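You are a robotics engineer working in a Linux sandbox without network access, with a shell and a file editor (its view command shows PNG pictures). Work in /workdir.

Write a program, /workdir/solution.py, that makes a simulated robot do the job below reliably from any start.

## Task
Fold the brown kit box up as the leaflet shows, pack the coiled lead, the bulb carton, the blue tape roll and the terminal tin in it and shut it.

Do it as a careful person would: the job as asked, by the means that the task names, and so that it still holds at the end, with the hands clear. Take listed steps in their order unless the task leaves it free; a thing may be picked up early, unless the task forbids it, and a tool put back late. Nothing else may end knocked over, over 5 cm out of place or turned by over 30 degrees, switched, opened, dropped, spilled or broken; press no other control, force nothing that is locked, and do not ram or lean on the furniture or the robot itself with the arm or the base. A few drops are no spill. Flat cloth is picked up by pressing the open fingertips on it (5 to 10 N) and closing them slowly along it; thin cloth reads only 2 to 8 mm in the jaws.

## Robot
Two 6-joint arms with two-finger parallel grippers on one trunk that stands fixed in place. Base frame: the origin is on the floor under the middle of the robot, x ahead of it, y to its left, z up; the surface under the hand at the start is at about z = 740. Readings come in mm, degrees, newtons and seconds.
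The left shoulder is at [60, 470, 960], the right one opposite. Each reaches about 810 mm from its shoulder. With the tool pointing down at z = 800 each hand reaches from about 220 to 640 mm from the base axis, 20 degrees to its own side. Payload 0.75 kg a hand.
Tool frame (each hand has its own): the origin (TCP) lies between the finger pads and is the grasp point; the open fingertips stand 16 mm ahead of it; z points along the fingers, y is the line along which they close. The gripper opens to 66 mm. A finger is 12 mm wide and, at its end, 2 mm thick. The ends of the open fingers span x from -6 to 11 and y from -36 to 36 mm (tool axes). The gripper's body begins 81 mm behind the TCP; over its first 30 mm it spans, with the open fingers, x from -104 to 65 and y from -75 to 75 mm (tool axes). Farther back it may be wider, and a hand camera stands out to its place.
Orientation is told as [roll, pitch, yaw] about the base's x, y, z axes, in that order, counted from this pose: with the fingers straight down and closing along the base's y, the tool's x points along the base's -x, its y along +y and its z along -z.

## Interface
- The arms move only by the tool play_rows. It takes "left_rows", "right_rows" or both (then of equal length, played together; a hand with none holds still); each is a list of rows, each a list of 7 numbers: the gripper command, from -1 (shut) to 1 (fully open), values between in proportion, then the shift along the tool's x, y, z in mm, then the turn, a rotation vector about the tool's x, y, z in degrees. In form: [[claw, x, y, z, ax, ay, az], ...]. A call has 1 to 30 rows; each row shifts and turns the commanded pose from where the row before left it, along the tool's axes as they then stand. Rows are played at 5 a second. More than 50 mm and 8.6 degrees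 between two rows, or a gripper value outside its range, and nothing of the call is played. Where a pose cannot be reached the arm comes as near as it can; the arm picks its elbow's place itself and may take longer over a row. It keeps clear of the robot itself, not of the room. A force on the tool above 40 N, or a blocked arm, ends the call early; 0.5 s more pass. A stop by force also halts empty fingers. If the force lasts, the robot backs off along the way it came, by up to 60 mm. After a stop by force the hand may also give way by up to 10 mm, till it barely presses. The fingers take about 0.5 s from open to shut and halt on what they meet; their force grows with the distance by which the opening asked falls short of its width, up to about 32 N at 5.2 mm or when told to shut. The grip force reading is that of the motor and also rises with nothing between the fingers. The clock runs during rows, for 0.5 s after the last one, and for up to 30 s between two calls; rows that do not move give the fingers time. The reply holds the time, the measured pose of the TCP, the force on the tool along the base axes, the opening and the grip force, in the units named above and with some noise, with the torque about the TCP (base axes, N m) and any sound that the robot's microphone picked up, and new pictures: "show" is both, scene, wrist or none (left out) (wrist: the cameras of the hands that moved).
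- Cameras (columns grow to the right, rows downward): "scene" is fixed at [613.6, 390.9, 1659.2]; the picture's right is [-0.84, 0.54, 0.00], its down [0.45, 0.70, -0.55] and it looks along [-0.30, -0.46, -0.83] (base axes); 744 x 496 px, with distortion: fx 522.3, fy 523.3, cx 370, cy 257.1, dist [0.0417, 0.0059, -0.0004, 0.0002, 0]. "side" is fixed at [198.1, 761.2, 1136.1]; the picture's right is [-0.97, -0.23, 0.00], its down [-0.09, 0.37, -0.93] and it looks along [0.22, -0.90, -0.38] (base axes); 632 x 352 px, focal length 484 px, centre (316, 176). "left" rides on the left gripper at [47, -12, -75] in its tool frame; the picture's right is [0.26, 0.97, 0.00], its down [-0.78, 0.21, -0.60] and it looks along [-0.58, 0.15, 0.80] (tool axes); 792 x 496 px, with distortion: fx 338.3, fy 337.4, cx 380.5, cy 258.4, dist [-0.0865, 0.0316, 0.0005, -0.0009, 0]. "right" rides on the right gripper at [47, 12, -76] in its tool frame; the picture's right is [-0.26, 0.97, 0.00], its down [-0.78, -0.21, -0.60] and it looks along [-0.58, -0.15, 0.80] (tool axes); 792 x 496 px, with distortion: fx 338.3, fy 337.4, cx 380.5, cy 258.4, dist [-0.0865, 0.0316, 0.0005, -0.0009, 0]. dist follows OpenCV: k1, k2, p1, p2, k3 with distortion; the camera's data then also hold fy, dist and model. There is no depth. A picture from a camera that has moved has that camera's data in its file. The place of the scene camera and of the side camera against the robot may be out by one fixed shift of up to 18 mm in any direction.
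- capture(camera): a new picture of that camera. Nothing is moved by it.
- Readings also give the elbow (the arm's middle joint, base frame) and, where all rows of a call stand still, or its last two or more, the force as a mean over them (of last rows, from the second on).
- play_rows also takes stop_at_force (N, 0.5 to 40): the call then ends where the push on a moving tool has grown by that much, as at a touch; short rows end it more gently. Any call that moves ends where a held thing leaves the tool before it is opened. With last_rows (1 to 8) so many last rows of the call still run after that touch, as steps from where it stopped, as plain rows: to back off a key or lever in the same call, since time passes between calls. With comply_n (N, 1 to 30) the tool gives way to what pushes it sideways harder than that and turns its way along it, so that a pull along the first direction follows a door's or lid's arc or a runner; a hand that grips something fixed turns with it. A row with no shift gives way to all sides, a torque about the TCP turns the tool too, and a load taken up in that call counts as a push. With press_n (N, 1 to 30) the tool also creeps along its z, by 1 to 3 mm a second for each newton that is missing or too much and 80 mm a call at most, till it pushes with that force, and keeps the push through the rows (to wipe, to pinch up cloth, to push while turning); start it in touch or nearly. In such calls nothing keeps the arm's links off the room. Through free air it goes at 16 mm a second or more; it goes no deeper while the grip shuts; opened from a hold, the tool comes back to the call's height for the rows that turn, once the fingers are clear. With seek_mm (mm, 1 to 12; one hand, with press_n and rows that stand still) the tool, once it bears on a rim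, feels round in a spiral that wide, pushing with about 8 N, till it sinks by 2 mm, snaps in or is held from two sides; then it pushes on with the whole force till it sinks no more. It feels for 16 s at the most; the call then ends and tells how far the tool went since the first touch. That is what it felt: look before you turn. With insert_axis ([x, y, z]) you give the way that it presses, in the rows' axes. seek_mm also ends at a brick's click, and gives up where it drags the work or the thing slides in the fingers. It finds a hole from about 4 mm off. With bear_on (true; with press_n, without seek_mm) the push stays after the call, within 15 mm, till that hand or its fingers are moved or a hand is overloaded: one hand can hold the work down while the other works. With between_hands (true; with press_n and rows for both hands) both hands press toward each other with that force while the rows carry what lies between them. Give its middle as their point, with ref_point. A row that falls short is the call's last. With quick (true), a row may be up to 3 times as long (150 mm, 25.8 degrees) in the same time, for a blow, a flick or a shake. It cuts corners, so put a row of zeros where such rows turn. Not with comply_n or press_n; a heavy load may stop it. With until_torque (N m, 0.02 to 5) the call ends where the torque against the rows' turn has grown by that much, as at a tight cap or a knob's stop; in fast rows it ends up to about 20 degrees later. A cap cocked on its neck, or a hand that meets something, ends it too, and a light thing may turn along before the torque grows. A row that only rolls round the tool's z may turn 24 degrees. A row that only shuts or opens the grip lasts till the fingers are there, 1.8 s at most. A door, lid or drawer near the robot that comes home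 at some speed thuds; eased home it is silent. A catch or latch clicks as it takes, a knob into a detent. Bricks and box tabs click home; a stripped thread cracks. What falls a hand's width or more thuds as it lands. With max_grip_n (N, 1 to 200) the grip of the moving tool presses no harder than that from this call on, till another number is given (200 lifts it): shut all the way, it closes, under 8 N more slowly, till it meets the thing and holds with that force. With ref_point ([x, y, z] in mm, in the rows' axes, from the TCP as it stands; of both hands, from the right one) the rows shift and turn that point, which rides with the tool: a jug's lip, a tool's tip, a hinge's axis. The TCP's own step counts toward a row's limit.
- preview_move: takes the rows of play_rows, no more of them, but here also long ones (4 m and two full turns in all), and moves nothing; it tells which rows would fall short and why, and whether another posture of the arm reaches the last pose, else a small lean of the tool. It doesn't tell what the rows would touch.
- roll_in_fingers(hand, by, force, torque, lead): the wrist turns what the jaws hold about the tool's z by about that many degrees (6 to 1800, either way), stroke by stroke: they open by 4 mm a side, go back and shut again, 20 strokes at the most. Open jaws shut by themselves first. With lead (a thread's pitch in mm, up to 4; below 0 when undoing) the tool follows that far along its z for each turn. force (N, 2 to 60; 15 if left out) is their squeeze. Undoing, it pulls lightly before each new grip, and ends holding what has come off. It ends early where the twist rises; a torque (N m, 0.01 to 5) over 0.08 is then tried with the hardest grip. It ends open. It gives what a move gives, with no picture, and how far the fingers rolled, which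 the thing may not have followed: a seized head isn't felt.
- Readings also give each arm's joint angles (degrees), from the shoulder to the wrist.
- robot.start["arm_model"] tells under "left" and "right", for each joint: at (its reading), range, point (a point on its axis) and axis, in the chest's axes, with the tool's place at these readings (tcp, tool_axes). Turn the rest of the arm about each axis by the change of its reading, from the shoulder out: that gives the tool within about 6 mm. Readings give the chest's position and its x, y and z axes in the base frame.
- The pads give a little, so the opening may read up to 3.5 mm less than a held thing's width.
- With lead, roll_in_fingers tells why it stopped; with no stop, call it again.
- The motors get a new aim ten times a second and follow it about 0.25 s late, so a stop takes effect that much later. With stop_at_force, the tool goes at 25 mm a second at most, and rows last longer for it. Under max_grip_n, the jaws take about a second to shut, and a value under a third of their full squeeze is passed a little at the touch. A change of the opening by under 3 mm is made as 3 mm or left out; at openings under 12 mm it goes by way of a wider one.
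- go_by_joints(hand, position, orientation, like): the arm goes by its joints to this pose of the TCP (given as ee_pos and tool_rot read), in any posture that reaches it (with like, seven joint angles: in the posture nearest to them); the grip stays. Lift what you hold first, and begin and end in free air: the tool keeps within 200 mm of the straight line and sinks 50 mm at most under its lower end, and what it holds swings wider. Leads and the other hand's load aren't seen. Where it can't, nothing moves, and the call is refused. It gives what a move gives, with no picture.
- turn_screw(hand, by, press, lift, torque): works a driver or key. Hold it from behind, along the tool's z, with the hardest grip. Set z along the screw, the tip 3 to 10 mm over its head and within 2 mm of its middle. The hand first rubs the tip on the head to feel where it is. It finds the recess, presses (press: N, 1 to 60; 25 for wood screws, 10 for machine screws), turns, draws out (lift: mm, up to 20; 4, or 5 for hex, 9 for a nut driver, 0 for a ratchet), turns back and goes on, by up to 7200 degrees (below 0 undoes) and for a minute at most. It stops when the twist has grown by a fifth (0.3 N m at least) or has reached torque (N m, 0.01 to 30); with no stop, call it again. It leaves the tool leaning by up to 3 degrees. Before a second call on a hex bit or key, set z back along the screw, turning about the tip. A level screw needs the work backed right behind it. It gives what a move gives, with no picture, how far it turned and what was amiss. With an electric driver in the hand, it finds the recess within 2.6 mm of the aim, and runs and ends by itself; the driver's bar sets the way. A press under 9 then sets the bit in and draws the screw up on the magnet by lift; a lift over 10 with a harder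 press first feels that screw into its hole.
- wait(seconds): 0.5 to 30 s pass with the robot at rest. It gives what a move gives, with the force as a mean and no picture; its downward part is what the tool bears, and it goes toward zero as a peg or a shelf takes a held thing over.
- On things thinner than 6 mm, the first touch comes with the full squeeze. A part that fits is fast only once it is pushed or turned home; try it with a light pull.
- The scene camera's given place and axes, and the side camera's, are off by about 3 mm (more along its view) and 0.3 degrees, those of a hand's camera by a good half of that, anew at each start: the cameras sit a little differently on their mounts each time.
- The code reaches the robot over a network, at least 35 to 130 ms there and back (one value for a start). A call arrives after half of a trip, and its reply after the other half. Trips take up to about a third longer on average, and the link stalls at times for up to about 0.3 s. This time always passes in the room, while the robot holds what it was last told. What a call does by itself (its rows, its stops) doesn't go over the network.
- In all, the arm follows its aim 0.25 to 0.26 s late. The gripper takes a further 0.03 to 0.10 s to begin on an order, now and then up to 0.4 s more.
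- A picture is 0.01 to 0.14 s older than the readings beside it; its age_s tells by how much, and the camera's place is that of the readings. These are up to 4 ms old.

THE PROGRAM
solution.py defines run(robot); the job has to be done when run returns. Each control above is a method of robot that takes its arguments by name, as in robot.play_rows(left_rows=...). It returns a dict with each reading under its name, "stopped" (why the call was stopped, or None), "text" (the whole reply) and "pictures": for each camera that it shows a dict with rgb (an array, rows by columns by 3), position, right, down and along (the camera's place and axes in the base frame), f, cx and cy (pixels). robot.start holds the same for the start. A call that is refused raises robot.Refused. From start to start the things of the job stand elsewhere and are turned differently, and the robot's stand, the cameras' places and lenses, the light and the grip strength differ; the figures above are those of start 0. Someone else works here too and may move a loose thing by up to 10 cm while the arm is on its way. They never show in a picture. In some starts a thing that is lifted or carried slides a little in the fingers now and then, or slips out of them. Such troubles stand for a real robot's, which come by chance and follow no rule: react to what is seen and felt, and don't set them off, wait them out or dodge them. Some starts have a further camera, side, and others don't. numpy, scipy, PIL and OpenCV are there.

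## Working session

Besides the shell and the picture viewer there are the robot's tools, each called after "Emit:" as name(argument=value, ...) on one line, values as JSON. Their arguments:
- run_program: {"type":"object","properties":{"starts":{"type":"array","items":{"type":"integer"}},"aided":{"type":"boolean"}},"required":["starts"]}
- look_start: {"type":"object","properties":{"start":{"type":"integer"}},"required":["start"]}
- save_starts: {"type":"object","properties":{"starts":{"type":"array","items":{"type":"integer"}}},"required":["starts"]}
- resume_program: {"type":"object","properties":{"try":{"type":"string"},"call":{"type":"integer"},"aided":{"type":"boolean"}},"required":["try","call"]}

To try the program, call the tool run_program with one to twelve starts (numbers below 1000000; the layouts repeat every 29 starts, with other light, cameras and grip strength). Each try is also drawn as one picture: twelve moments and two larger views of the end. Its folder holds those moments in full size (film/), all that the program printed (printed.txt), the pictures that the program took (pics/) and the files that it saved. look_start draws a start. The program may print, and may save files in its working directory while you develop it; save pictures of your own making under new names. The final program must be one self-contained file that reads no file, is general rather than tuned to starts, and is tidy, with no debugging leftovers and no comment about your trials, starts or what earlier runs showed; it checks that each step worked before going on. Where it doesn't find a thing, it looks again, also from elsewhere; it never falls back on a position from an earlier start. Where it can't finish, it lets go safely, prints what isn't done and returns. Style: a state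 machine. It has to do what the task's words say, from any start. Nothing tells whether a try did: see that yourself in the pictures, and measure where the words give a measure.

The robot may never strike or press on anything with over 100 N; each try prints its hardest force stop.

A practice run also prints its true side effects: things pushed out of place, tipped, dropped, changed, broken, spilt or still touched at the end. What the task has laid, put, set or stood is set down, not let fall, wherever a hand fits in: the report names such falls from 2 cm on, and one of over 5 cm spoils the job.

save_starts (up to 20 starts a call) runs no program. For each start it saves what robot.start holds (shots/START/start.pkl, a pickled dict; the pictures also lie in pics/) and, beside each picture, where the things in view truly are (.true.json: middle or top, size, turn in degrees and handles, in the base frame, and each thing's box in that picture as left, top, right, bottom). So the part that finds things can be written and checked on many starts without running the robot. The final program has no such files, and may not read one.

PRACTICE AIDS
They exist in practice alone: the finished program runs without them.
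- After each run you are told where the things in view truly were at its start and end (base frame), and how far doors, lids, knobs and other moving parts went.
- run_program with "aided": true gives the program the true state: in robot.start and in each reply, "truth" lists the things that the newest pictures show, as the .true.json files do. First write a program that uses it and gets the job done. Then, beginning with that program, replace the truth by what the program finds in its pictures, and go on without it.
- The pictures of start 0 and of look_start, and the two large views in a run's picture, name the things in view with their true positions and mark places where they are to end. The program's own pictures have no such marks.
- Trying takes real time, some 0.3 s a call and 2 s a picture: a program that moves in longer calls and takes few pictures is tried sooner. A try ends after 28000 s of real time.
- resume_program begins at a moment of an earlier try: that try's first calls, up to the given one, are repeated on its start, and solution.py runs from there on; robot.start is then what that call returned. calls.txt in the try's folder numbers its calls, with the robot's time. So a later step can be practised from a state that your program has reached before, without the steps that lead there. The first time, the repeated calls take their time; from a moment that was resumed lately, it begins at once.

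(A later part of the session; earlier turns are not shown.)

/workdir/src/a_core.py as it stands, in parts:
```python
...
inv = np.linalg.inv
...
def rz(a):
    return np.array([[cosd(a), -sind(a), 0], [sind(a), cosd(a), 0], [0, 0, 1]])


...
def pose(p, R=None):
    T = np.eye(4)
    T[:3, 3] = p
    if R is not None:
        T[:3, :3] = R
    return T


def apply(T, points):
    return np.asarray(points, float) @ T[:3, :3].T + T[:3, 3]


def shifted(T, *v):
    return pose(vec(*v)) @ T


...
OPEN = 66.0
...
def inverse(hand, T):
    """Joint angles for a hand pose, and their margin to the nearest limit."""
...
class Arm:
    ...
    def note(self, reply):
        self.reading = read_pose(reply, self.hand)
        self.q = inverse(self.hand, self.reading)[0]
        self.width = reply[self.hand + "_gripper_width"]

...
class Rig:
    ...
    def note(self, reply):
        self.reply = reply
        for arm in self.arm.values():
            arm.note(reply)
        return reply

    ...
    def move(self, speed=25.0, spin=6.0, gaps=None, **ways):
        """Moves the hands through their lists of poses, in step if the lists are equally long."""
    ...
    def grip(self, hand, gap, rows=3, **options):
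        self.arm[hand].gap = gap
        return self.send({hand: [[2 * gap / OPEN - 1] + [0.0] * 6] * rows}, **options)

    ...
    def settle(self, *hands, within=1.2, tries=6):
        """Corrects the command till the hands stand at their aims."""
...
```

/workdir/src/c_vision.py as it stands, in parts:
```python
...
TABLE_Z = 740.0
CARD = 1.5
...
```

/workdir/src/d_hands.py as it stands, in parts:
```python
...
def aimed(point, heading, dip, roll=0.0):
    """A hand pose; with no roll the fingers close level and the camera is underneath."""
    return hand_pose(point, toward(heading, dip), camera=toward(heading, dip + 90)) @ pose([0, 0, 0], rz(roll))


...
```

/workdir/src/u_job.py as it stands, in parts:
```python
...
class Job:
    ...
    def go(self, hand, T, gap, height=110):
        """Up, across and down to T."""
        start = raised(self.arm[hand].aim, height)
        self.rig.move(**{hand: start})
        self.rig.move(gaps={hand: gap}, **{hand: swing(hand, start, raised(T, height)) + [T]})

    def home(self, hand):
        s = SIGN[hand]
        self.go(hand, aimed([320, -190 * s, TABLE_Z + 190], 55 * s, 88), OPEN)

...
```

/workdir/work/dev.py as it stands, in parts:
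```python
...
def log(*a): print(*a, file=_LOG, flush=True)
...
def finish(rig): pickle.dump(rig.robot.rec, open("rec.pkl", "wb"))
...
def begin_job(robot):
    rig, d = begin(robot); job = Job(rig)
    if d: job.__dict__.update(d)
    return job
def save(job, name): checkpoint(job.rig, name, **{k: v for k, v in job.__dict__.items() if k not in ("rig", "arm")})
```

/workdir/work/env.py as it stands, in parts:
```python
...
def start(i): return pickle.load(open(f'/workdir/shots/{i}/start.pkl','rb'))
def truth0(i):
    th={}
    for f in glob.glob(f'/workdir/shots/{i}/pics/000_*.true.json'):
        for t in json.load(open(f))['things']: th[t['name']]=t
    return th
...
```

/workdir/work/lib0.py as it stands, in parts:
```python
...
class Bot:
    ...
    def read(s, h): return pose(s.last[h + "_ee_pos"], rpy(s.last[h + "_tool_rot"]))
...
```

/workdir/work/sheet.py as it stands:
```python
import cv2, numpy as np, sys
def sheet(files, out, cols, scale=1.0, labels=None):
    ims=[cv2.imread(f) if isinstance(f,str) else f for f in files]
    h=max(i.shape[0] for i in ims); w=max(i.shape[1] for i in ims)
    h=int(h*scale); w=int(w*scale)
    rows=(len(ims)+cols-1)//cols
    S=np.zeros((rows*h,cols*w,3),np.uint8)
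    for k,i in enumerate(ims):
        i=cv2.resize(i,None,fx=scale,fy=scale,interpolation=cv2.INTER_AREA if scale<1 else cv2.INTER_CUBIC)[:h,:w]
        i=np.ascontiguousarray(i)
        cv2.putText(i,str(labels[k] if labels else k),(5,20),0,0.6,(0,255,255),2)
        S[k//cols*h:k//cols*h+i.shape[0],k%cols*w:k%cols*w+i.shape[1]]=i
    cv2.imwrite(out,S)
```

```bash
cd /workdir; cat src/c_vision.py; cat work/dev.py work/build.py work/d.sh work/last.sh work/vs.py work/dry.py work/env.py work/e17.py work/t0.py
```

```text
# ---------------------------------------------------------------- pictures

TABLE_Z = 740.0
CARD = 1.5


class View:
    """One picture with its camera."""

    def __init__(self, name, shot, arm=None):
        self.name, self.rgb = name, np.asarray(shot["rgb"])
        self.smooth = cv2.GaussianBlur(self.rgb.astype(np.float32), (0, 0), 0.8)
        self.focal = vec(shot["f"], shot.get("fy", shot["f"]))
        self.centre = vec(shot["cx"], shot["cy"])
        self.dist = np.array(shot.get("dist", [0.0] * 5), float)
        u, _, v = np.linalg.svd(np.column_stack([shot["right"], shot["down"], shot["along"]]))
        self.pose = self.given = pose(shot["position"], u @ v)
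        if arm:
            self.on_hand = pose(CAMERA_PLACE[name], (inv(arm.reading) @ self.given)[:3, :3])
            self.q = inverse(name, self.given @ inv(self.on_hand))[0]
            self.pose = forward(name, self.q + arm.offset) @ self.on_hand @ arm.mount

    def project(self, points, camera=None):
        camera = self.pose if camera is None else camera
        X = (np.asarray(points, float) - camera[:3, 3]) @ camera[:3, :3]
        depth = np.maximum(X[..., 2], 1e-3)
        x, y = np.clip(X[..., 0] / depth, -3, 3), np.clip(X[..., 1] / depth, -3, 3)
        k1, k2, p1, p2 = self.dist[:4]
        r = np.minimum(x * x + y * y, 2.5)
        k = 1 + k1 * r + k2 * r * r
        return np.stack([x * k + 2 * p1 * x * y + p2 * (r + 2 * x * x),
                         y * k + p1 * (r + 2 * y * y) + 2 * p2 * x * y], -1) * self.focal + self.centre

    def colours(self, uv):
        return np.stack([map_coordinates(self.smooth[..., k], [uv[..., 1], uv[..., 0]], order=1) for k in range(3)], -1)


HALF_OUTLINE = [(0, -193.3), (30, -193.3), (32, -195.8), (62, -195.8), (64, -193.3), (80.5, -193.3), (83.3, -143.1),
                (88.5, -141.3), (126.5, -141.3), (136.3, -122), (136.3, -83), (137.8, -82), (137.8, 82), (136.3, 83),
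                (136.3, 122), (126.5, 142), (88.5, 142), (82.5, 144), (92, 146.5), (101, 153), (114.9, 171), (126.4, 193.3),
                (126.4, 277.3), (82.2, 294.6), (77.2, 300.8), (65.5, 344.5), (0, 344.5)]


def outline_samples():
    points, normals = [], []
    for a, b in zip(np.array(HALF_OUTLINE[:-1]), np.array(HALF_OUTLINE[1:])):
        if norm(b - a) > 14:
            t = unit(b - a)
            for d in np.linspace(3, norm(b - a) - 3, int(norm(b - a) / 6)):
                for side in (1, -1):
                    points.append([side * (a[0] + d * t[0]), a[1] + d * t[1], CARD])
                    normals.append([side * t[1], -t[0], 0])
    return np.array(points), np.array(normals)


OUTLINE, OUTWARD = outline_samples()


def find_outline(view, camera, reach):
    """Where the flat blank's outline really is, for a camera pose in the blank's frame."""
    uv = view.project(OUTLINE, camera)
    along = view.project(OUTLINE + np.cross(UP, OUTWARD), camera) - uv
    across = along[:, ::-1] * [1, -1] / (norm(along, axis=1)[:, None] + 1e-9)
    across *= np.sign((across * (view.project(OUTLINE + OUTWARD, camera) - uv)).sum(1))[:, None]
    steps = np.arange(-reach - 3, reach + 3.01, 0.5)
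    colour = view.colours(uv[:, None] + across[:, None] * steps[:, None])
    brown, light = colour[..., 0] - colour[..., 2], colour.mean(-1)
    tint = brown / (light + 1)
    fall = (brown[:, :-4] - brown[:, 4:])[:, 4:-4]
    fall[(light[:, :-12] < 50) | (light[:, 12:] < 50) | (tint[:, :-12] - tint[:, 12:] < 0.17)] = 0
    k, i = np.clip(fall.argmax(1), 1, fall.shape[1] - 2), np.arange(len(uv))
    a, b, c = fall[i, k - 1], fall[i, k], fall[i, k + 1]
    found = (b > 9) & (b >= a) & (b >= c) & (a > 0) & (c > 0)
    offset = steps[k + 6] + 0.25 * (a - c) / (a - 2 * b + c - 1e-9)
    return OUTLINE[found], (uv + across * offset[:, None])[found], across[found]


def nudge(x):
    return pose(x[:3], turn(x[3:6]))


def lock_on(view, camera, reaches=(50, 30, 15, 8, 4)):
    """Fits a camera's pose in the blank's frame to the blank's outline."""
    x = np.zeros(6)
    for reach in reaches:
        points, uv, across = find_outline(view, camera @ nudge(x), reach)
        x, r, _ = robust_fit(lambda x: ((view.project(points, camera @ nudge(x)) - uv) * across).sum(1),
                             x, [20] * 3 + [4] * 3, max(0.6, reach / 6))
    good = abs(r) < 1.5
    return points[good], uv[good], across[good]


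def calibrate(rig, views, box):
    """Fits the joints' offsets, the cameras' mounts and the blank's pose to pictures of the flat blank."""
    edges = [lock_on(v, inv(box) @ v.pose) for v in views]
    shifts = {h: np.median([mount_from_fingers(v)[0] for v in views if v.name == h], 0) for h in HANDS}

    def unpack(x):
        parts = {h: (x[12 * k:12 * k + 6], pose(shifts[h]) @ nudge(x[12 * k + 6:12 * k + 12])) for k, h in enumerate(HANDS)}
        return parts, box @ pose([x[24], x[25], 0], rz(x[26]))

    def residuals(x):
        parts, blank = unpack(x)
        out = []
        for v, (points, uv, across) in zip(views, edges):
            offset, mount = parts[v.name]
            camera = inv(blank) @ forward(v.name, v.q + offset) @ v.on_hand @ mount
            out.append(((v.project(points, camera) - uv) * across).sum(1) / 3)
        return np.concatenate(out)

    x, r, _ = robust_fit(residuals, np.zeros(27), ([1.5] * 6 + [0.4] * 3 + [0.2] * 3) * 2 + [20, 20, 3], 0.5, 7)
    parts, box = unpack(x)
    for h in HANDS:
        arm = rig.arm[h]
        arm.offset, arm.mount = parts[h]
        arm.aim = forward(h, arm.q_aim + arm.offset)
    return box, 3 * np.median(abs(r)), [len(e[0]) for e in edges]



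CAMERA_PLACE = {"left": vec(43.2, -12.3, -90.8), "right": vec(43.2, 12.3, -90.8)}
# The silhouette of an open finger: for each edge its ends and its outward direction (y to be signed by finger).
FINGER_EDGES = [((-4.6, 32.5, -2), (-18.3, 36.2, -40), (-1, 0, 0)),
                ((-3.7, 32.5, -0.8), (3.7, 32.5, -0.8), (0, -1, 1)),
                ((5.7, 35.4, -3), (12.6, 47.7, -35), (1, 0, 0))]


def finger_edges(view, camera, reach, model=FINGER_EDGES):
    points, outward = [], []
    for a, b, out in model:
        for side in (1, -1):
            for s in np.linspace(0, 1, 8):
                flip = vec(1, side, 1)
                points.append((vec(*a) + s * (vec(*b) - a)) * flip)
                outward.append((unit(vec(*b) - a) * flip, vec(*out) * flip))
    points, outward = np.array(points), np.array(outward)
    uv = view.project(points, camera)
    along = view.project(points + outward[:, 0], camera) - uv
    across = along[:, ::-1] * [1, -1] / norm(along, axis=1)[:, None]
    across *= np.sign((across * (view.project(points + outward[:, 1], camera) - uv)).sum(1))[:, None]
    steps = np.arange(-reach, reach + 0.01, 0.5)
    light = view.colours(uv[:, None] + across[:, None] * steps[:, None]).max(-1)
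    rise = (light[:, 4:] - light[:, :-4]) * (light[:, :-4] < 70)
    k = rise.argmax(1)
    found = rise.max(1) > 15
    return points[found], (uv + across * steps[k + 2][:, None])[found], across[found], found


def mount_from_fingers(view):
    """The shift of a hand camera on its mount, from where it sees its open fingers."""
    x = np.zeros(3)
    for reach in (25, 12, 5):
        points, uv, across, _ = finger_edges(view, view.on_hand @ pose(x), reach)
        x, r, _ = robust_fit(lambda x: ((view.project(points, view.on_hand @ pose(x)) - uv) * across).sum(1),
                             x, [3] * 3, reach / 5)
    return x, r


# ================================================================ DEV
import pickle, os, base64, time
np.set_printoptions(precision=1, suppress=True, linewidth=200)
_LOG = open("dev.txt", "w")
def log(*a): print(*a, file=_LOG, flush=True)
ABBR = {"left side": "LS", "right side": "RS", "left front ear": "LFE", "right front ear": "RFE", "left back ear": "LBE", "right back ear": "RBE",
        "front wall": "FW", "wall top": "WT", "inner wall": "IW", "back wall": "BW", "lid": "LID", "lid flap": "FL", "left lid wing": "LW", "right lid wing": "RW"}
class Spy:
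    def __init__(s, robot):
        s.robot, s.start, s.n, s.th, s.rec = robot, robot.start, CALL0, {}, []
        s.Refused = robot.Refused
        s.see(robot.start)
    def see(s, r):
        for t in r.get("truth", []): s.th[t["name"]] = dict(t, n=s.n)
    def __getattr__(s, k):
        def f(**kw):
            r = getattr(s.robot, k)(**kw); s.n += 1; s.see(r)
            for line in r.get("text", "").split("\n"):
                if line and not line.startswith(("time_s", "left", "right", "chest", "capture", "picture", "truth", "stopped")): log("   TEXT", s.n, line[:150])
            if r.get("stopped"): log("   STOPPED", s.n, r["stopped"])
            s.rec.append((s.n, k, kw, {a: b for a, b in r.items() if a != "pictures"}))
            return r
        return f
    def angles(s):
        t = s.th.get("brown kit box", {})
        return f"box {t.get('centre')} {t.get('yaw')} tilt {t.get('tilt')} | " + " ".join(f"{a}={s.th['brown kit box ' + n]['now']:.0f}" + ("" if s.th['brown kit box ' + n]['n'] == s.n else "?") for n, a in ABBR.items() if 'brown kit box ' + n in s.th and abs(s.th['brown kit box ' + n]['now']) > 1.5)
def true_box(rig):
    t = rig.robot.th["brown kit box"]; return pose([*t["centre"][:2], TABLE_Z], rz(t["yaw"]))
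def show(rig, tag, *cams, box=None):
    for c in cams:
        v = rig.picture(c); os.makedirs("v", exist_ok=True)
        n = rig.robot.n
        cv2.imwrite(f"v/{n:04d}_{tag}_{c}.png".replace(" ", "_"), v.rgb[:, :, ::-1])
    B = inv(box) if box is not None else np.eye(4)
    log(f"[{rig.robot.n}] {tag}:", rig.robot.angles())
    if box is not None:
        log("      ", *[f"{h[0].upper()} at {(B @ rig.arm[h].at)[:3, 3]} miss {B[:3, :3] @ rig.miss(h)} w {rig.arm[h].width}" for h in HANDS if norm((B @ rig.arm[h].at)[:3, 3]) < 330])
def checkpoint(rig, name, **data):
    pickle.dump(dict(call=rig.robot.n, reply=dict({k: v for k, v in rig.reply.items() if k != 'pictures'}, truth=list(rig.robot.th.values())), arms={h: dict(a.__dict__) for h, a in rig.arm.items()}, data=data), open(f"ck_{name}.pkl", "wb"))
    log("CHECKPOINT", name, rig.robot.n)
def begin(robot):
    global RIG
    RIG = rig = Rig(Spy(robot))
    if not STATE: return rig, None
    st = pickle.loads(base64.b64decode(STATE))
    for h, a in rig.arm.items(): a.__dict__.update(st["arms"][h]); a.__dict__.pop("lag", 0)
    return rig, st["data"]
def finish(rig): pickle.dump(rig.robot.rec, open("rec.pkl", "wb"))
KEYS = {"left side": ("side", -1), "right side": ("side", 1), "left front ear": ("ear", -1, -1), "right front ear": ("ear", 1, -1), "left back ear": ("ear", -1, 1), "right back ear": ("ear", 1, 1),
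        "front wall": "front", "wall top": "top", "inner wall": "inner", "back wall": "back", "lid": "lid", "lid flap": "flap", "left lid wing": ("wing", -1), "right lid wing": ("wing", 1)}
def true_angles(rig):
    return {k: rig.robot.th["brown kit box " + n]["now"] for n, k in KEYS.items() if "brown kit box " + n in rig.robot.th}
def _note(self, tag, *cams): show(self.rig, tag, *cams, box=self.box)
def _look(self):
    if not DRY: self.box = true_box(self.rig); self.angles = true_angles(self.rig)
    else: self.angles = {k: 55 for k in [("side", -1), ("side", 1), ("wing", 1), ("wing", -1), "flap"]}
    show(self.rig, "look")
Job.note, Job.true_look = _note, _look
if not hasattr(Job, "look"): Job.look = _look
DRY = False
def begin_job(robot):
    rig, d = begin(robot); job = Job(rig)
    if d: job.__dict__.update(d)
    return job
def save(job, name): checkpoint(job.rig, name, **{k: v for k, v in job.__dict__.items() if k not in ("rig", "arm")})
"""build.py EXPERIMENT [runs/NNN/ck_name.pkl]"""
import sys,glob,base64,pickle
src=''.join(open(f).read() for f in sorted(glob.glob('/workdir/src/[a-y]_*.py')))
st='';call=0
if len(sys.argv)>2:
    raw=open(sys.argv[2],'rb').read(); st=base64.b64encode(raw).decode(); call=pickle.loads(raw)['call']
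    print('resume',sys.argv[2].split('/')[-2],'call',call)
src+=f'\nSTATE={st!r}\nCALL0={call}\n'+open('/workdir/work/dev.py').read()+open(sys.argv[1]).read()
compile(src,'solution.py','exec')
open('/workdir/solution.py','w').write(src)
#!/bin/bash
# d.sh EXP CK : build and dry-run
cd /workdir; python3 work/build.py work/$1.py $2; ALL=1 W=200 python3 work/dry.py ${2:+/workdir/$2} 2>&1 | sed -E 's/^(\[[0-9]+\] [^:]*):.*/\1/' | cut -c1-150 | tail -${3:-70} | paste -sd' '
#!/bin/bash
d=$(ls -d /workdir/runs/* | tail -1); echo $d; cut -c1-${2:-200} $d/dev.txt | tail -${1:-60}; tail -3 $d/printed.txt | cut -c1-200
"""vs.py RUN [pattern] [cols] [scale] [from] [to]: sheet of the v/ pictures"""
import sys,glob,os
from sheet import sheet
a=sys.argv[1:]+[None]*6
run=sorted(glob.glob('/workdir/runs/*'+(a[0] if a[0]!='last' else '')+'*'))[-1]
f=sorted(glob.glob(run+'/v/*'+(a[1] or '')+'*'))[int(a[4] or 0):int(a[5] or 999)]
sheet(f,'/workdir/work/s.png',int(a[2] or 3),float(a[3] or 0.7),[os.path.basename(x)[:-4] for x in f])
"""dry.py: runs solution.py against an ideal robot (no physics); reports reach failures and room/hand clearances"""
import sys,os,pickle,glob
os.makedirs('/tmp/dry',exist_ok=True); src=open('/workdir/solution.py').read(); os.chdir('/tmp/dry')
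G={}; exec(compile(src,'solution.py','exec'),G); G['DRY']=True; exec(open('/workdir/work/geom.py').read(),G); globals().update({k:v for k,v in G.items() if k[0]!='_'})
class Fake:
    class Refused(Exception): pass
    def __init__(s,start): s.start=start; s.r=dict(start); s.T={h:read_pose(start,h)@inv(TIP) for h in HANDS}; s.gap={h:start[h+'_gripper_width'] for h in HANDS}; s.n=0; s.t=0; s.rig=None; s.seen={}
    def reply(s):
        for h in HANDS:
            s.r[h+'_ee_pos']=s.T[h][:3,3].tolist(); s.r[h+'_tool_rot']=Rotation.from_matrix(s.T[h][:3,:3]@np.diag([-1.,1,-1])).as_euler('xyz',degrees=True).tolist(); s.r[h+'_gripper_width']=s.gap[h]
        s.r['stopped']=None; return dict(s.r)
    def play_rows(s,**kw):
        s.n+=1; n=max(len(kw.get(h+'_rows',[])) for h in HANDS); s.t+=0.2*n+0.7; worst={}
        for i in range(n):
            for h in HANDS:
                if h+'_rows' in kw:
                    r=kw[h+'_rows'][i]; assert norm(r[1:4])<50 and norm(r[4:])<8.6,r
                    s.T[h]=s.T[h]@pose(r[1:4],turn(r[4:])); s.gap[h]=(r[0]+1)*33
            A={h:forward(h,inverse(h,s.T[h]@TIP)[0]+G['RIG'].arm[h].offset) for h in HANDS}
            for h,o in (HANDS,HANDS[::-1]):
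                if h+'_rows' in kw and (i%2 or i==n-1):
                    for w,k,d in clear(h,A[h],s.gap[h],other=(o,A[o],s.gap[o]),limit=4):
                        if not (w=='table' and k[0]=='f'): worst[h[0]+'.'+k+'~'+w]=min(d,worst.get(h[0]+'.'+k+'~'+w,99))
        if worst: G['log']('   DRY',{k:float(v) for k,v in worst.items()})
        return s.reply()
    def wait(s,seconds): s.t+=seconds; return s.reply()
    def capture(s,camera): return {'pictures':{camera:s.start['pictures'][camera]}}
st=pickle.load(open('/workdir/shots/5/start.pkl','rb'))
if len(sys.argv)>1:
    rec=pickle.load(open(sys.argv[1],'rb')); st=dict(st,**rec['reply'])
try: G['run'](Fake(st))
finally: print(''.join(l[:int(os.environ.get('W',150))].rstrip('\n')+'\n' for l in open('dev.txt') if 'DRY' in l or l[0]=='[' and os.environ.get('ALL') or l[0] not in '[ '))
import sys,pickle,glob,json,os
exec(''.join(open(f).read() for f in sorted(glob.glob('/workdir/src/[a-y]_*.py'))))
from sheet import sheet
np.set_printoptions(precision=1,suppress=True,linewidth=200)
def start(i): return pickle.load(open(f'/workdir/shots/{i}/start.pkl','rb'))
def truth0(i):
    th={}
    for f in glob.glob(f'/workdir/shots/{i}/pics/000_*.true.json'):
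        for t in json.load(open(f))['things']: th[t['name']]=t
    return th
exec(open('/workdir/work/geom.py').read())
def run(robot):
    job = begin_job(robot); self = job; rig = job.rig
    try:
        self.look()
        rig.move(left=shifted(self.arm[F].aim, 0, 0, 65))
        self.hold(F, (-15, -81, 55), 90, 90, -90, 13, 8)
        self.let_up(F)
        self.let_up(B); self.home(B); self.look()
        save(job, "locked")
        job.wings(); save(job, "wings")
        job.overfold_wings(); save(job, "open")
    except Trouble as e: log("TROUBLE", e)
    finish(job.rig)
from env import *
import itertools
def scan(hand,name,side,along,heads,bxs,bys,rolls=(90,-90),n=5,top=100,tilt=None):
    out=[]
    for bx,by,hd,roll in itertools.product(bxs,bys,heads,rolls):
        box=place(bx,by)
        G=aimed(panel_point(name,along,depth_of(name)-27,0.75),hd,0,roll)
        L=box@(tilted(side,TILT) if tilt is None else tilt)
        T=L@folded(name,{name:CAUGHT})@G
        A=shifted(T,*(L[:3,:3]@vec(*PANELS[name][2],0)*30-UP*8))
        P=[T]+[box@folded(name,{name:a})@G for a in (65,top)]
        sc,t=score(hand,[A,T],66); sc2,t2=score(hand,P,2)
        H=aimed([0,-82.85,22],90,90,-90)
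        sc3,t3=score('left',[box@H,L@H],7)
        out.append((round(min(sc,sc2,sc3),1),bx,by,hd,roll,t2,'| open',t[-24:],'| F',round(sc3)))
    print(name,hand)
    for o in sorted(out,reverse=True)[:n]: print('  ',*o)
if __name__=='__main__':
  for by in (60,150):
    scan('right',('wing',FAR),FAR,225,(-30,-45,-60),(330,360,390,420),(by,))
    scan('right',('wing',NEAR),NEAR,225,(-175,-160,-145,-130),(400,430,460),(by,))
    scan('right','flap',FAR,-20,(-70,-90,-110),(360,390,420,450),(by,))
    scan('right','flap',NEAR,20,(-70,-90,-110),(360,390,420,450),(by,))
```

```bash
cd /workdir; cat work/geom.py; cat shots/5/pics/*scene*.true.json | head -150; ls shots/5/pics runs/039_start5 runs/039_start5/v | head -60
```

```text
"""offline clearance model (needs src loaded)"""
from scipy.spatial import ConvexHull
def _box(x0,x1,y0,y1,z0,z1): return np.array([[x,y,z] for x in (x0,x1) for y in (y0,y1) for z in (z0,z1)],float)
def hand_parts(hand,gap):
    g=gap/2; parts={}
    for s in (1,-1):
        parts['f%+d'%s]=np.array([(x,s*(g+y),z) for x,y,z in [(-6,0,0),(4,0,0),(-6,1.5,0),(4,1.5,0),(-29,2,-62),(20,2,-62),(-29,28,-62),(20,28,-62),(-23,2,-88),(15,2,-88),(-23,28,-88),(15,28,-88)]],float)
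    parts['rail']=_box(-32,15,-75,75,-118,-88)
    c=-12 if hand=='left' else 12
    parts['cam']=np.vstack([_box(40,61,c-11,c+11,-110,-87),_box(15,40,c-5,c+5,-106,-98)])
    parts['dummy']=np.vstack([_box(-108,-60,-24,24,-155,-108),_box(-60,-40,-17,17,-150,-120)])
    parts['body']=_box(-44,22,-25,25,-235,-118)
    return parts
def cloud(V,step=5.0):
    H=ConvexHull(V); out=[]
    for tri in H.simplices:
        a,b,c=V[tri]; n=int(max(norm(a-b),norm(b-c),norm(c-a))/step)+1
        i,j=np.meshgrid(range(n+1),range(n+1)); m=i+j<=n
        out.append(a+(b-a)*i[m][:,None]/n+(c-a)*j[m][:,None]/n)
    P=np.vstack(out); _,k=np.unique(np.round(P/ (step*0.6)),axis=0,return_index=True)
    return np.vstack([V,P[k]])
_C={}
def hand_model(hand,gap):
    key=(hand,round(gap))
    if key not in _C:
        parts=hand_parts(hand,round(gap)); _C[key]={k:(cloud(V,3 if k[0]=='f' else 7),ConvexHull(V).equations) for k,V in parts.items()}
    return _C[key]
def sd_convex(P,eq): return (P@eq[:,:3].T+eq[:,3]).max(1)
def panel_cloud(name,step=3.0):
    if name not in _C:
        poly=np.array(PANELS[name][3],np.float32); lo,hi=poly.min(0),poly.max(0)
        P=[(x,y) for x in np.arange(lo[0],hi[0],step) for y in np.arange(lo[1],hi[1],step) if cv2.pointPolygonTest(poly,(float(x),float(y)),False)>0]
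        for a,b in zip(poly,np.roll(poly,1,0)): P+=list(np.linspace(a,b,int(norm(a-b)/2)+2))
        _C[name]=np.column_stack([np.array(P),np.full(len(P),0.75)])
    return _C[name]
PLAT=ConvexHull(_box(-300,180,-700,700,790,833)).equations
def table_eq(edge): return ConvexHull(_box(edge,900,-700,900,700,740)).equations
LEAF=ConvexHull(_box(650,800,-380,120,740,1005)).equations
def clear(hand,T,gap,box=None,angles=None,other=None,edge=240,limit=6.0):
    """all (what, part, distance) under limit"""
    out=[]; M=hand_model(hand,gap); Ti=inv(T); tab=table_eq(edge)
    for k,(P,eq) in M.items():
        W=apply(T,P)
        for n,e in (('table',tab),('plat',PLAT),('leaf',LEAF)):
            d=sd_convex(W,e).min()
            if d<limit: out.append((n,k,round(d,1)))
        if other is not None:
            oh,oT,og=other; Q=apply(inv(oT),W)
            for ok,(_,oe) in hand_model(oh,og).items():
                d=sd_convex(Q,oe).min()
                if d<limit+6: out.append(('other.'+ok,k,round(d,1)))
    if box is not None:
        for name in PANELS:
            Q=apply(Ti@box@folded(name,angles),panel_cloud(name))
            for k,(P,eq) in M.items():
                d=sd_convex(Q,eq).min()-0.75
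                if d<limit: out.append((name,k,round(d,1)))
    return out
def draw(box,angles,hands,eye,target=None,size=(520,420),f=900,extra=()):
    target=apply(box,[0,0,30]) if target is None else np.array(target,float); eye=target+np.array(eye,float)
    z=unit(target-eye); x=unit(np.cross(z,UP if abs(z[2])<0.99 else [1,0,0])); y=np.cross(z,x); R=np.column_stack([x,y,z])
    faces=[]
    for name in PANELS:
        P=apply(box@folded(name,angles),np.column_stack([PANELS[name][3],np.full(len(PANELS[name][3]),0.75)]))
        for i in range(1,len(P)-1): faces.append((P[[0,i,i+1]],(110,165,205)))
    for h,T,g in hands:
        for k,V in hand_parts(h,g).items():
            for tri in ConvexHull(V).simplices: faces.append((apply(T,V[tri]),(200,120,90) if h=='left' else (90,170,90)))
    for V,col in [(_box(240,800,-500,500,730,739.5),(225,225,225)),(_box(140,180,-500,500,790,833),(120,120,120))]+list(extra):
        for tri in ConvexHull(V).simplices: faces.append((V[tri],col))
    im=np.full((size[1],size[0],3),255,np.uint8); zb=np.zeros(size[::-1]); 
    for P,col in faces:
        X=(P-eye)@R
        if X[:,2].min()<20: continue
        uv=X[:,:2]/X[:,2:]*f+np.array(size)/2
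        lo=np.clip(np.floor(uv.min(0)).astype(int),0,size); hi=np.clip(np.ceil(uv.max(0)).astype(int)+1,0,size)
        A=np.column_stack([uv,np.ones(3)])
        if (hi<=lo).any() or abs(np.linalg.det(A))<1e-6: continue
        u,v=np.meshgrid(np.arange(lo[0],hi[0]),np.arange(lo[1],hi[1])); w=np.stack([u,v,np.ones_like(u)],-1)@inv(A)
        iz=w@(1/X[:,2]); m=(w.min(-1)>=-1e-6)&(iz>zb[lo[1]:hi[1],lo[0]:hi[0]])
        n=unit(np.cross(P[1]-P[0],P[2]-P[0])); sh=0.5+0.5*abs(n@unit([0.35,0.5,0.8]))
        zb[lo[1]:hi[1],lo[0]:hi[0]][m]=iz[m]; im[lo[1]:hi[1],lo[0]:hi[0]][m]=np.array(col)*sh
    return im
def hp(point,heading,dip,roll=0):
    """hand pose: roll 0 = camera underneath"""
    return hand_pose(point,toward(heading,dip),camera=toward(heading,dip+90))@pose([0,0,0],rz(roll))
def check(hand,path,gap,box=None,angs=None,other=None,limit=4,skip=()):
    m=[inverse(hand,T) for T in path]; worst={}
    for i,T in enumerate(path):
        for w,k,d in clear(hand,T,gap,box if angs else None,angs[i] if angs else None,other,limit=limit):
            if k[0]=='f' and w in skip: continue
            worst[f'{k}~{w}']=min(float(d),worst.get(f'{k}~{w}',99))
    Q=np.array([q for q,_ in m])
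    return round(float(min(x for _,x in m)),1),round(float(abs(np.diff(Q,axis=0)).max()),0) if len(Q)>1 else 0,worst,Q
def room(hand,T,gap,edge=240):
    d=(99,'')
    for k,(P,eq) in hand_model(hand,gap).items():
        W=apply(T,P[::3])
        for n,e in (('plat',PLAT),('leaf',LEAF)): d=min(d,(round(float(sd_convex(W,e).min())),k+'~'+n))
        if k[0]!='f': d=min(d,(round(float(apply(T,hand_parts(hand,gap)[k])[:,2].min()-740)),k+'~table'))
    return d
def score(hand,path,gap):
    dense=[path[0]]+[blend(a,b,t) for a,b in zip(path,path[1:]) for t in np.linspace(0,1,7)[1:]]
    m=[inverse(hand,T) for T in dense]; Q=np.array([q for q,_ in m])
    mg=min(x for _,x in m); jump=abs(np.diff(Q,axis=0)).max() if len(Q)>1 else 0
    if mg<0 or jump>60: return -99,f'reach {mg:.0f} q4 {Q[0,3]:.0f}>{Q[-1,3]:.0f} q5 {Q[:,4].min():.0f} q6 {Q[0,5]:.0f}>{Q[-1,5]:.0f}'
    r=min(room(hand,T,gap) for T in path)
    return min(mg,Q[:,4].min()-8,r[0]),f'reach {mg:.0f} q4 {Q[:,3].min():.0f}..{Q[:,3].max():.0f} q5 {Q[:,4].min():.0f} q6 {Q[:,5].min():.0f}..{Q[:,5].max():.0f} room {r}'
{"time_s": 0.0, "things": [{"name": "brown kit box", "centre": [413.0, 9.0, 741.0], "size": [172.0, 171.0, 2.0], "yaw": 179.0, "tilt": 0, "foot_top_z": [740.0, 742.0], "box": [223, 230, 359, 337]}, {"name": "coiled lead", "centre": [277.0, 240.0, 750.0], "size": [57.0, 54.0, 21.0], "yaw": 178.0, "tilt": 0, "foot_top_z": [740.0, 761.0], "box": [266, 405, 304, 444]}, {"name": "brown kit box inside", "top": [413.0, 8.0, 742.0], "size": [146.0, 136.0], "yaw": 179.0}, {"name": "bulb carton", "centre": [526.0, 295.0, 754.0], "size": [60.0, 30.0, 28.0], "yaw": -119.0, "tilt": 0, "foot_top_z": [740.0, 768.0]}, {"name": "blue tape roll", "centre": [604.0, 184.0, 749.0], "size": [54.0, 54.0, 19.0], "yaw": 116.0, "tilt":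 0, "foot_top_z": [740.0, 759.0], "box": [122, 293, 157, 327]}, {"name": "terminal tin", "centre": [328.0, -432.0, 750.0], "size": [48.0, 48.0, 21.0], "yaw": 172.0, "tilt": 0, "foot_top_z": [740.0, 761.0], "box": [424, 133, 447, 154]}, {"name": "brown kit box right back ear", "centre": [299.0, -101.0, 741.0], "handles": [[303.0, -123.0, 741.0]], "moves": "turns", "axis": [-1.0, 0.02, 0.0], "pivot": [299.0, -72.0, 741.0], "now": 0.0, "shut_open": [90.0, 0.0], "box": [359, 244, 392, 276]}, {"name": "brown kit box back wall", "centre": [411.0, -103.0, 741.0], "moves": "turns", "axis": [-1.0, 0.02, 0.0], "pivot": [412.0, -77.0, 741.0], "now": -0.0, "shut_open": [90.0, 0.0], "box": [279, 212, 372, 264]}, {"name": "brown kit box inner wall", "centre": [416.0, 179.0, 741.0], "handles": [[416.0, 197.0, 741.0]], "moves": "turns", "axis": [1.0, -0.02, 0.0], "pivot": [415.0, 153.0, 741.0], "now": -0.0, "shut_open": [90.0, 0.0], "box": [196, 321, 286, 390]}, {"name": "brown kit box right side", "centre": [300.0, 11.0, 741.0], "moves": "turns", "axis": [0.02, 1.0, 0.0], "pivot": [327.0, 10.0, 741.0], "now": -0.0, "shut_open": [90.0, 0.0], "box": [308, 265, 383, 349]}, {"name": "brown kit box right lid wing", "centre": [306.0, -212.0, 741.0], "handles": [[290.0, -224.0, 741.0]], "moves": "turns", "axis": [0.02, 1.0, 0.0], "pivot": [327.0, -209.0, 741.0], "now": 0.0, "shut_open": [90.0, 0.0], "box": [372, 191, 423, 243]}, {"name": "brown kit box wall top", "centre": [415.0, 150.0, 741.0], "moves": "turns", "axis": [1.0, -0.02, 0.0], "pivot": [415.0, 147.0, 741.0], "now": -0.0, "shut_open": [90.0, 0.0], "box": [203, 319, 288, 365]}, {"name": "brown kit box lid", "centre": [409.0, -210.0, 741.0], "moves": "turns", "axis": [-1.0, 0.02, 0.0], "pivot": [411.0, -129.0, 741.0], "now": 0.0, "shut_open":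 [90.0, 0.0], "box": [296, 165, 409, 243]}, {"name": "brown kit box front wall", "centre": [415.0, 121.0, 741.0], "moves": "turns", "axis": [1.0, -0.02, 0.0], "pivot": [414.0, 95.0, 741.0], "now": -0.0, "shut_open": [90.0, 0.0], "box": [203, 296, 308, 363]}, {"name": "brown kit box left front ear", "centre": [527.0, 119.0, 741.0], "handles": [[517.0, 142.0, 741.0]], "moves": "turns", "axis": [1.0, -0.02, 0.0], "pivot": [527.0, 90.0, 741.0], "now": -0.0, "shut_open": [90.0, 0.0], "box": [183, 283, 223, 320]}, {"name": "brown kit box left back ear", "centre": [524.0, -104.0, 741.0], "handles": [[513.0, -126.0, 741.0]], "moves": "turns", "axis": [-1.0, 0.02, 0.0], "pivot": [525.0, -76.0, 741.0], "now": 0.0, "shut_open": [90.0, 0.0], "box": [257, 204, 294, 230]}]}runs/039_start5:
calls.txt
ck_locked.pkl
ck_open.pkl
ck_wings.pkl
dev.txt
film
film.png
pics
printed.txt
rec.pkl
solution.py
v

runs/039_start5/v:
0305_tilted_right.png
0308_outside_right.png
0311_inside_right.png
0313_pinched_right.png
0322_tilted_right.png
0326_outside_right.png
0332_inside_right.png
0334_pinched_right.png
0343_tilted_right.png
0348_outside_right.png
0350_inside_right.png
0352_pinched_right.png

shots/5/pics:
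000_left.json
000_left.png
000_left.true.json
000_right.json
000_right.png
000_right.true.json
000_scene.json
000_scene.png
000_scene.true.json
000_side.json
000_side.png
000_side.true.json
```

View /workdir/runs/039_start5/film.png

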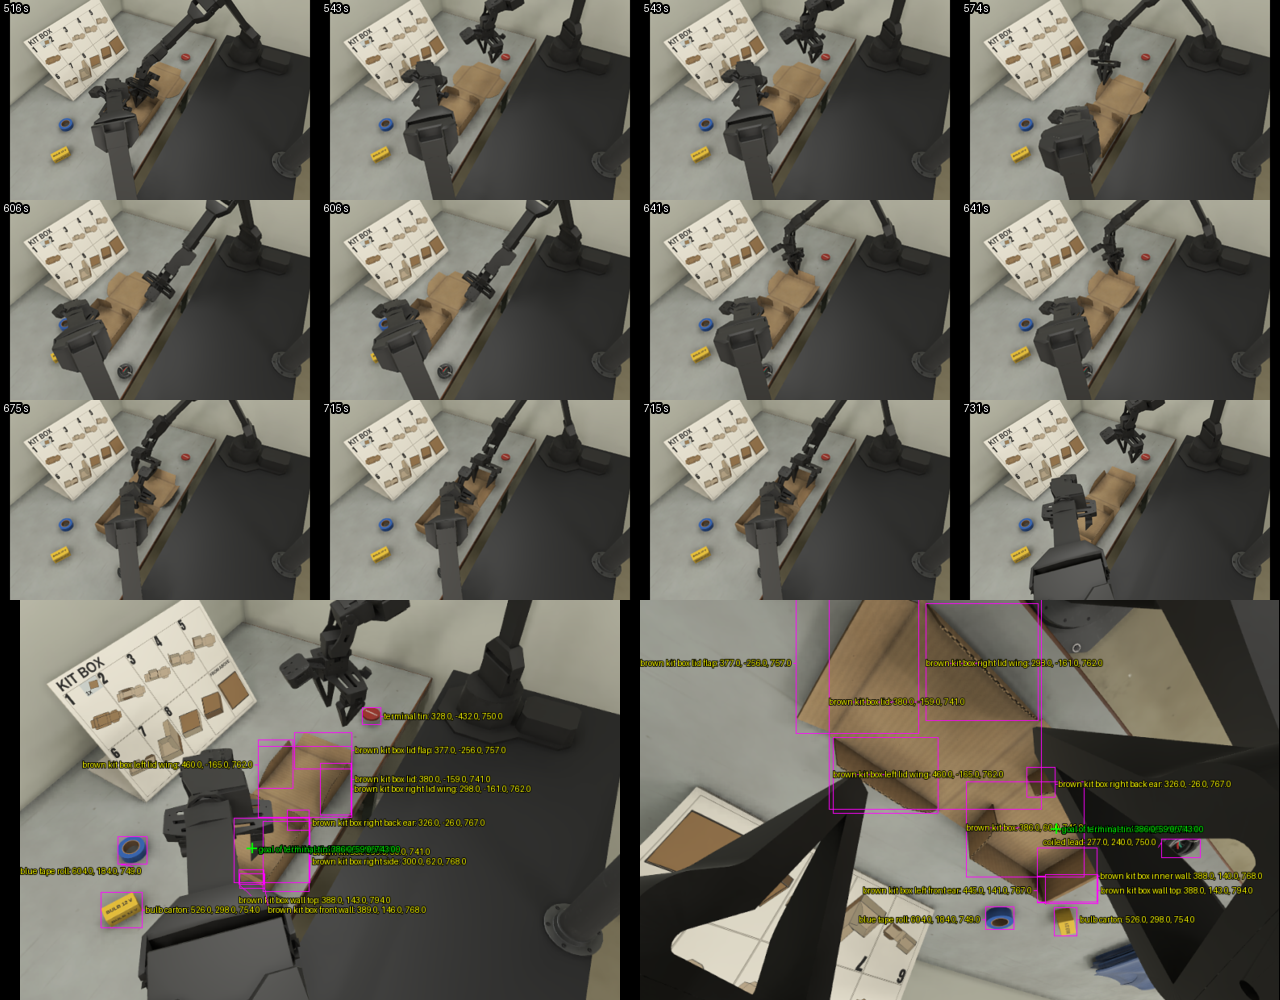

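```bash
cd /workdir; cat > work/items.py <<'E'
from env import *
for i in range(29):
    th=truth0(i); b=th['brown kit box']
    st=start(i)
    print(i, 'box',b['centre'][:2],b['yaw'],'|',*[f"{n.split()[-1]} {th[n]['centre'][:2]} {th[n]['size']}" if n in th else n+' ?' for n in ('coiled lead','bulb carton','blue tape roll','terminal tin')], [k for k in th if not k.startswith('brown') and k not in ('coiled lead','bulb carton','blue tape roll','terminal tin')], 'side' in st['pictures'])
E
cd work; python3 items.py | sed 's/\.0//g'
```

```text
0 box [415, -107] 154 | lead [426, 164] [57, 54, 21] carton [393, 294] [60, 30, 28] roll [531, 172] [54, 54, 19] tin [427, -489] [48, 48, 21] [] True
1 box [471, -14] 171 | lead [480, 296] [57, 54, 21] carton [702, 255] [60, 30, 28] roll [596, 219] [54, 54, 19] tin [361, -446] [48, 48, 21] [] True
2 box [471, -1] -170 | lead [353, 231] [57, 54, 21] carton [546, 299] [60, 30, 28] roll [651, 183] [54, 54, 19] tin [384, -410] [48, 48, 21] ['folded blue t-shirt'] True
3 box [457, -152] 161 | lead [378, 222] [57, 54, 21] carton [564, 108] [60, 30, 28] roll [567, 266] [54, 54, 19] tin [412, -578] [48, 48, 21] [] True
4 box [439, -18] -154 | lead [308, 256] [57, 54, 21] carton [440, 376] [60, 30, 28] roll [447, 253] [54, 54, 19] tin [448, -512] [48, 48, 21] [] True
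5 box [413, 9] 179 | lead [277, 240] [57, 54, 21] carton [526, 295] [60, 30, 28] roll [604, 184] [54, 54, 19] tin [328, -432] [48, 48, 21] [] True
6 box [389, -33] 168 | lead [360, 330] [57, 54, 21] carton [621, 232] [60, 30, 28] roll [591, 149] [54, 54, 19] tin [387, -462] [48, 48, 21] [] True
7 box [467, -9] 166 | lead [319, 206] [57, 54, 21] carton [545, 248] [60, 30, 28] roll [642, 240] [54, 54, 19] tin [501, -427] [48, 48, 21] [] True
8 box [402, -36] 166 | lead [288, 217] [57, 54, 21] carton [420, 303] [60, 30, 28] roll [636, 148] [54, 54, 19] tin [367, -503] [48, 48, 21] [] True
9 box [467, -98] 177 | lead [320, 284] [57, 54, 21] carton [655, 202] [60, 30, 28] roll [424, 294] [54, 54, 19] tin [449, -506] [48, 48, 21] [] True
10 box [428, -61] 176 | lead [399, 213] [57, 54, 21] carton [580, 147] [60, 30, 28] roll [526, 322] [54, 54, 19] tin [455, -482] [48, 48, 21] [] True
11 box [391, 40] -174 | lead [418, 363] [57, 54, 21] carton [340, 286] [60, 30, 28] roll [592, 235] [54, 54, 19] tin [502, -399] [48, 48, 21] [] True
12 box [450, -6] 175 | lead [327, 243] [57, 54, 21] carton [474, 239] [60, 30, 28] roll [606, 195] [54, 54, 19] tin [329, -427] [48, 48, 21] [] True
13 box [369, -23] 164 | lead [321, 221] [57, 54, 21] carton [486, 324] [60, 30, 28] roll [628, 218] [54, 54, 19] tin [506, -420] [48, 48, 21] [] True
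14 box [448, -132] 159 | lead [426, 118] [57, 54, 21] carton [449, 233] [60, 30, 28] roll [529, 129] [54, 54, 19] tin [507, -481] [48, 48, 21] [] True
15 box [383, -11] 169 | lead [551, 376] [57, 54, 21] carton [313, 242] [60, 30, 28] roll [596, 213] [54, 54, 19] tin [476, -437] [48, 48, 21] [] True
16 box [448, -6] -179 | lead [466, 267] [57, 54, 21] carton [504, 346] [60, 30, 28] roll [577, 241] [54, 54, 19] tin [408, -443] [48, 48, 21] [] True
17 box [382, -99] 146 | lead [309, 297] [57, 54, 21] carton [491, 178] [60, 30, 28] roll [367, 155] [54, 54, 19] tin [400, -496] [48, 48, 21] [] True
18 box [446, -155] 12 | lead [467, 327] [57, 54, 21] carton [351, 255] [60, 30, 28] roll [604, 241] [54, 54, 19] tin [322, -500] [48, 48, 21] [] True
19 box [397, -224] -20 | lead [504, 192] [57, 54, 21] carton [616, 38] [60, 30, 28] roll [507, 364] [54, 54, 19] tin [316, -484] [48, 48, 21] ['folded blue t-shirt'] True
20 box [426, -36] 143 | lead [514, 244] [57, 54, 21] carton [407, 293] [60, 30, 28] roll [617, 151] [54, 54, 19] tin [478, -381] [48, 48, 21] [] True
21 box [365, 8] -169 | lead [344, 283] [57, 54, 21] carton [594, 205] [60, 30, 28] roll [495, 251] [54, 54, 19] tin [457, -405] [48, 48, 21] [] True
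22 box [466, -30] 171 | lead [386, 258] [57, 54, 21] carton [474, 226] [60, 30, 28] roll [533, 283] [54, 54, 19] tin [377, -528] [48, 48, 21] [] True
23 box [409, 2] 159 | lead [363, 328] [57, 54, 21] carton [501, 242] [60, 30, 28] roll [669, 251] [54, 54, 19] tin [467, -440] [48, 48, 21] [] True
24 box [432, -51] 173 | lead [551, 259] [57, 54, 21] carton [468, 216] [60, 30, 28] roll [344, 300] [54, 54, 19] tin [589, -418] [48, 48, 21] [] True
25 box [411, 12] -163 | lead [420, 309] [57, 54, 21] carton [659, 188] [60, 30, 28] roll [519, 298] [54, 54, 19] tin [347, -386] [48, 48, 21] [] True
26 box [430, -124] -166 | lead [351, 131] [57, 54, 21] carton [347, 244] [60, 30, 28] roll [523, 167] [54, 54, 19] tin [480, -555] [48, 48, 21] [] True
27 box [384, -104] 8 | lead [469, 347] [57, 54, 21] carton [470, 258] [60, 30, 28] roll [638, 272] [54, 54, 19] tin [344, -518] [48, 48, 21] [] True
28 box [476, -33] 178 | lead [406, 234] [57, 54, 21] carton [517, 368] [60, 30, 28] roll [528, 222] [54, 54, 19] tin [602, -460] [48, 48, 21] [] True
```

```bash
cd /workdir; sed -i 's/"truth", "stopped"))/"truth", "stopped", "taken"))/' work/dev.py
python3 - <<'E'
import re
p='/workdir/work/dev.py'; s=open(p).read()
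s=s.replace('''        cv2.imwrite(f"v/{n:04d}_{tag}_{c}.png".replace(" ", "_"), v.rgb[:, :, ::-1])
''','''        cv2.imwrite(f"v/{n:04d}_{tag}_{c}.png".replace(" ", "_"), v.rgb[:, :, ::-1])
        pickle.dump(dict({k: x for k, x in v.__dict__.items() if k not in ("rgb", "smooth")}, truth=dict(rig.robot.th)), open(f"v/{n:04d}_{tag}_{c}.pkl".replace(" ", "_"), "wb"))
''')
open(p,'w').write(s)
p='/workdir/work/vs.py'; s=open(p).read()
s=s.replace("+'*'))[int","+'*.png'))[int"); open(p,'w').write(s)
E
cat > work/e19.py <<'E'

ITEMS = {"coiled lead": (54, 21, (-31, -31)), "bulb carton": (30, 28, (38, -31)), "blue tape roll": (54, 19, (-31, 35)), "terminal tin": (48, 21, (33, 35))}
def pack(self, name):
    width, height, slot = ITEMS[name]
    t = self.rig.robot.th[name]; hand = F if t["centre"][1] > -100 else B
    heads = range(0, 360, 15) if name in ("blue tape roll", "terminal tin") else (t["yaw"], t["yaw"] + 180)
    best = None
    for tilt in (0, 5, 10, 15, 20):
        for h in heads:
            for sg in (1, -1):
                G = aimed([*t["centre"][:2], TABLE_Z + 6], h, 90 - sg * tilt)
                G = shifted(G, *(G[:3, 2] * [1, 1, 0] * (height / 2 - 6)))
                for yaw in (90, -90):
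                    P = self.box @ pose([*slot, CARD], rz(yaw - h)) @ pose([-t["centre"][0], -t["centre"][1], -TABLE_Z]) @ G
                    m = min(inverse(hand, T)[1] for T in (G, P, shifted(G, 0, 0, 100), shifted(P, 0, 0, 100)))
                    sc = min(m, 25) - tilt - abs(inverse(hand, G)[0][5] - inverse(hand, P)[0][5]) / 50
                    if m > 3 and (best is None or sc > best[0]): best = sc, G, P, tilt, m
    _, G, P, tilt, m = best
    log(name, hand, tilt, m, inverse(hand, G)[0], inverse(hand, P)[0])
    self.go(hand, shifted(G, 0, 0, 110), OPEN); self.note("high", hand)
    self.rig.move(**{hand: shifted(G, 0, 0, 60)}); self.rig.settle(hand); self.note("over", hand)
    self.rig.move(speed=10, **{hand: shifted(G, 0, 0, height + 2)}); self.rig.settle(hand)
    self.rig.move(speed=6, **{hand: G}); self.rig.settle(hand); self.note("around", hand)
    r = self.rig.grip(hand, 0, 7, max_grip_n=12); log("force", r[hand + "_finger_force"]); self.note("held")
    self.go(hand, shifted(P, 0, 0, 60), 0); self.rig.settle(hand); self.note("above", hand)
    self.rig.move(speed=8, **{hand: shifted(P, 0, 0, 8)}); self.rig.settle(hand)
    self.rig.move(speed=3, **{hand: P}); self.note("set", hand)
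    self.rig.grip(hand, min(OPEN, self.arm[hand].width + 8), max_grip_n=200)
    self.rig.move(speed=10, **{hand: shifted(P, 0, 0, 90)}); self.note("left", hand)
    log(self.rig.robot.th[name], apply(inv(self.box), self.rig.robot.th[name]["centre"]))
    return hand
def run(robot):
    job = begin_job(robot); self = job; rig = job.rig
    try:
        self.look()
        for name in ITEMS:
            if name == "terminal tin": self.home(F)
            pack(self, name)
        self.home(B); self.look()
        save(job, "packed")
    except Trouble as e: log("TROUBLE", e)
    finish(job.rig)
E
work/d.sh e19 runs/039_start5/ck_open.pkl; grep -v '^\[' /tmp/dry/dev.txt | grep -v ' at ' | cut -c1-200
```

```text
resume 039_start5 call 392
[392] look coiled lead left 0 22.326337314073662 [ 46.2  21.1 127.8  -0.   31.2  44.2] [ 46.4  47.7  73.3  -0.   59.  134.4] [395] high [403] over [418] around force 0.0 [419] held [428] above [437] set [440] left {'name': 'coiled lead', 'centre': [277.0, 240.0, 750.0], 'size': [57.0, 54.0, 21.0], 'yaw': 178.0, 'tilt': 0, 'foot_top_z': [740.0, 761.0], 'n': 439}  bulb carton left 0 26.138919653196993 [ 20.7  43.9  81.4   0.   54.8 -97.3] [ 52.9  40.9  86.9   0.   52.1 -39.1] [444] high [452] over [467] around force 0.0 [468] held [477] above [486] set [489] left {'name': 'bulb carton', 'centre': [526.0, 298.0, 754.0], 'size': [60.0, 30.0, 28.0], 'yaw': -118.0, 'tilt': 0, 'foot_top_z': [740.0, 768.0], 'n': 488} blue tape roll left 10 9.053725978116546 [ 26.5  60.9  47.6   3.6  62.  160.1] [ 48.6  52.1  65.2   8.3  55.7 132.3] [493] high [501] over [516] around force 0.0 [517] held [526] above [535] set [538] left {'name': 'blue tape roll', 'centre': [604.0, 184.0, 749.0], 'size': [54.0, 54.0, 19.0], 'yaw': 116.0, 'tilt': 0, 'foot_top_z': [740.0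, 759.0], 'n': 53 terminal tin right 0 10.67116708969705 [  7.7  15.6 139.   -0.   25.4 157.7] [ 59.3  59.3  49.8  -0.   70.9 151.3] [544] high [552] over [567] around force 0.0 [568] held [577] above [586] set [589] left {'name': 'terminal tin', 'centre': [328.0, -432.0, 750.0], 'size': [48.0, 48.0, 21.0], 'yaw': 172.0, 'tilt': 0, 'foot_top_z': [740.0, 761.0], 'n': 588 [591] look CHECKPOINT packed 591 
coiled lead left 0 22.326337314073662 [ 46.2  21.1 127.8  -0.   31.2  44.2] [ 46.4  47.7  73.3  -0.   59.  134.4]
force 0.0
{'name': 'coiled lead', 'centre': [277.0, 240.0, 750.0], 'size': [57.0, 54.0, 21.0], 'yaw': 178.0, 'tilt': 0, 'foot_top_z': [740.0, 761.0], 'n': 439} [ 115.2 -176.1   10. ]
bulb carton left 0 26.138919653196993 [ 20.7  43.9  81.4   0.   54.8 -97.3] [ 52.9  40.9  86.9   0.   52.1 -39.1]
force 0.0
{'name': 'bulb carton', 'centre': [526.0, 298.0, 754.0], 'size': [60.0, 30.0, 28.0], 'yaw': -118.0, 'tilt': 0, 'foot_top_z': [740.0, 768.0], 'n': 488} [-131.6 -242.7   14. ]
blue tape roll left 10 9.053725978116546 [ 26.5  60.9  47.6   3.6  62.  160.1] [ 48.6  52.1  65.2   8.3  55.7 132.3]
force 0.0
{'name': 'blue tape roll', 'centre': [604.0, 184.0, 749.0], 'size': [54.0, 54.0, 19.0], 'yaw': 116.0, 'tilt': 0, 'foot_top_z': [740.0, 759.0], 'n': 537} [-213.5 -131.5    9. ]
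terminal tin right 0 10.67116708969705 [  7.7  15.6 139.   -0.   25.4 157.7] [ 59.3  59.3  49.8  -0.   70.9 151.3]
force 0.0
{'name': 'terminal tin', 'centre': [328.0, -432.0, 750.0], 'size': [48.0, 48.0, 21.0], 'yaw': 172.0, 'tilt': 0, 'foot_top_z': [740.0, 761.0], 'n': 588} [ 40.8 493.7  10. ]
CHECKPOINT packed 591
```

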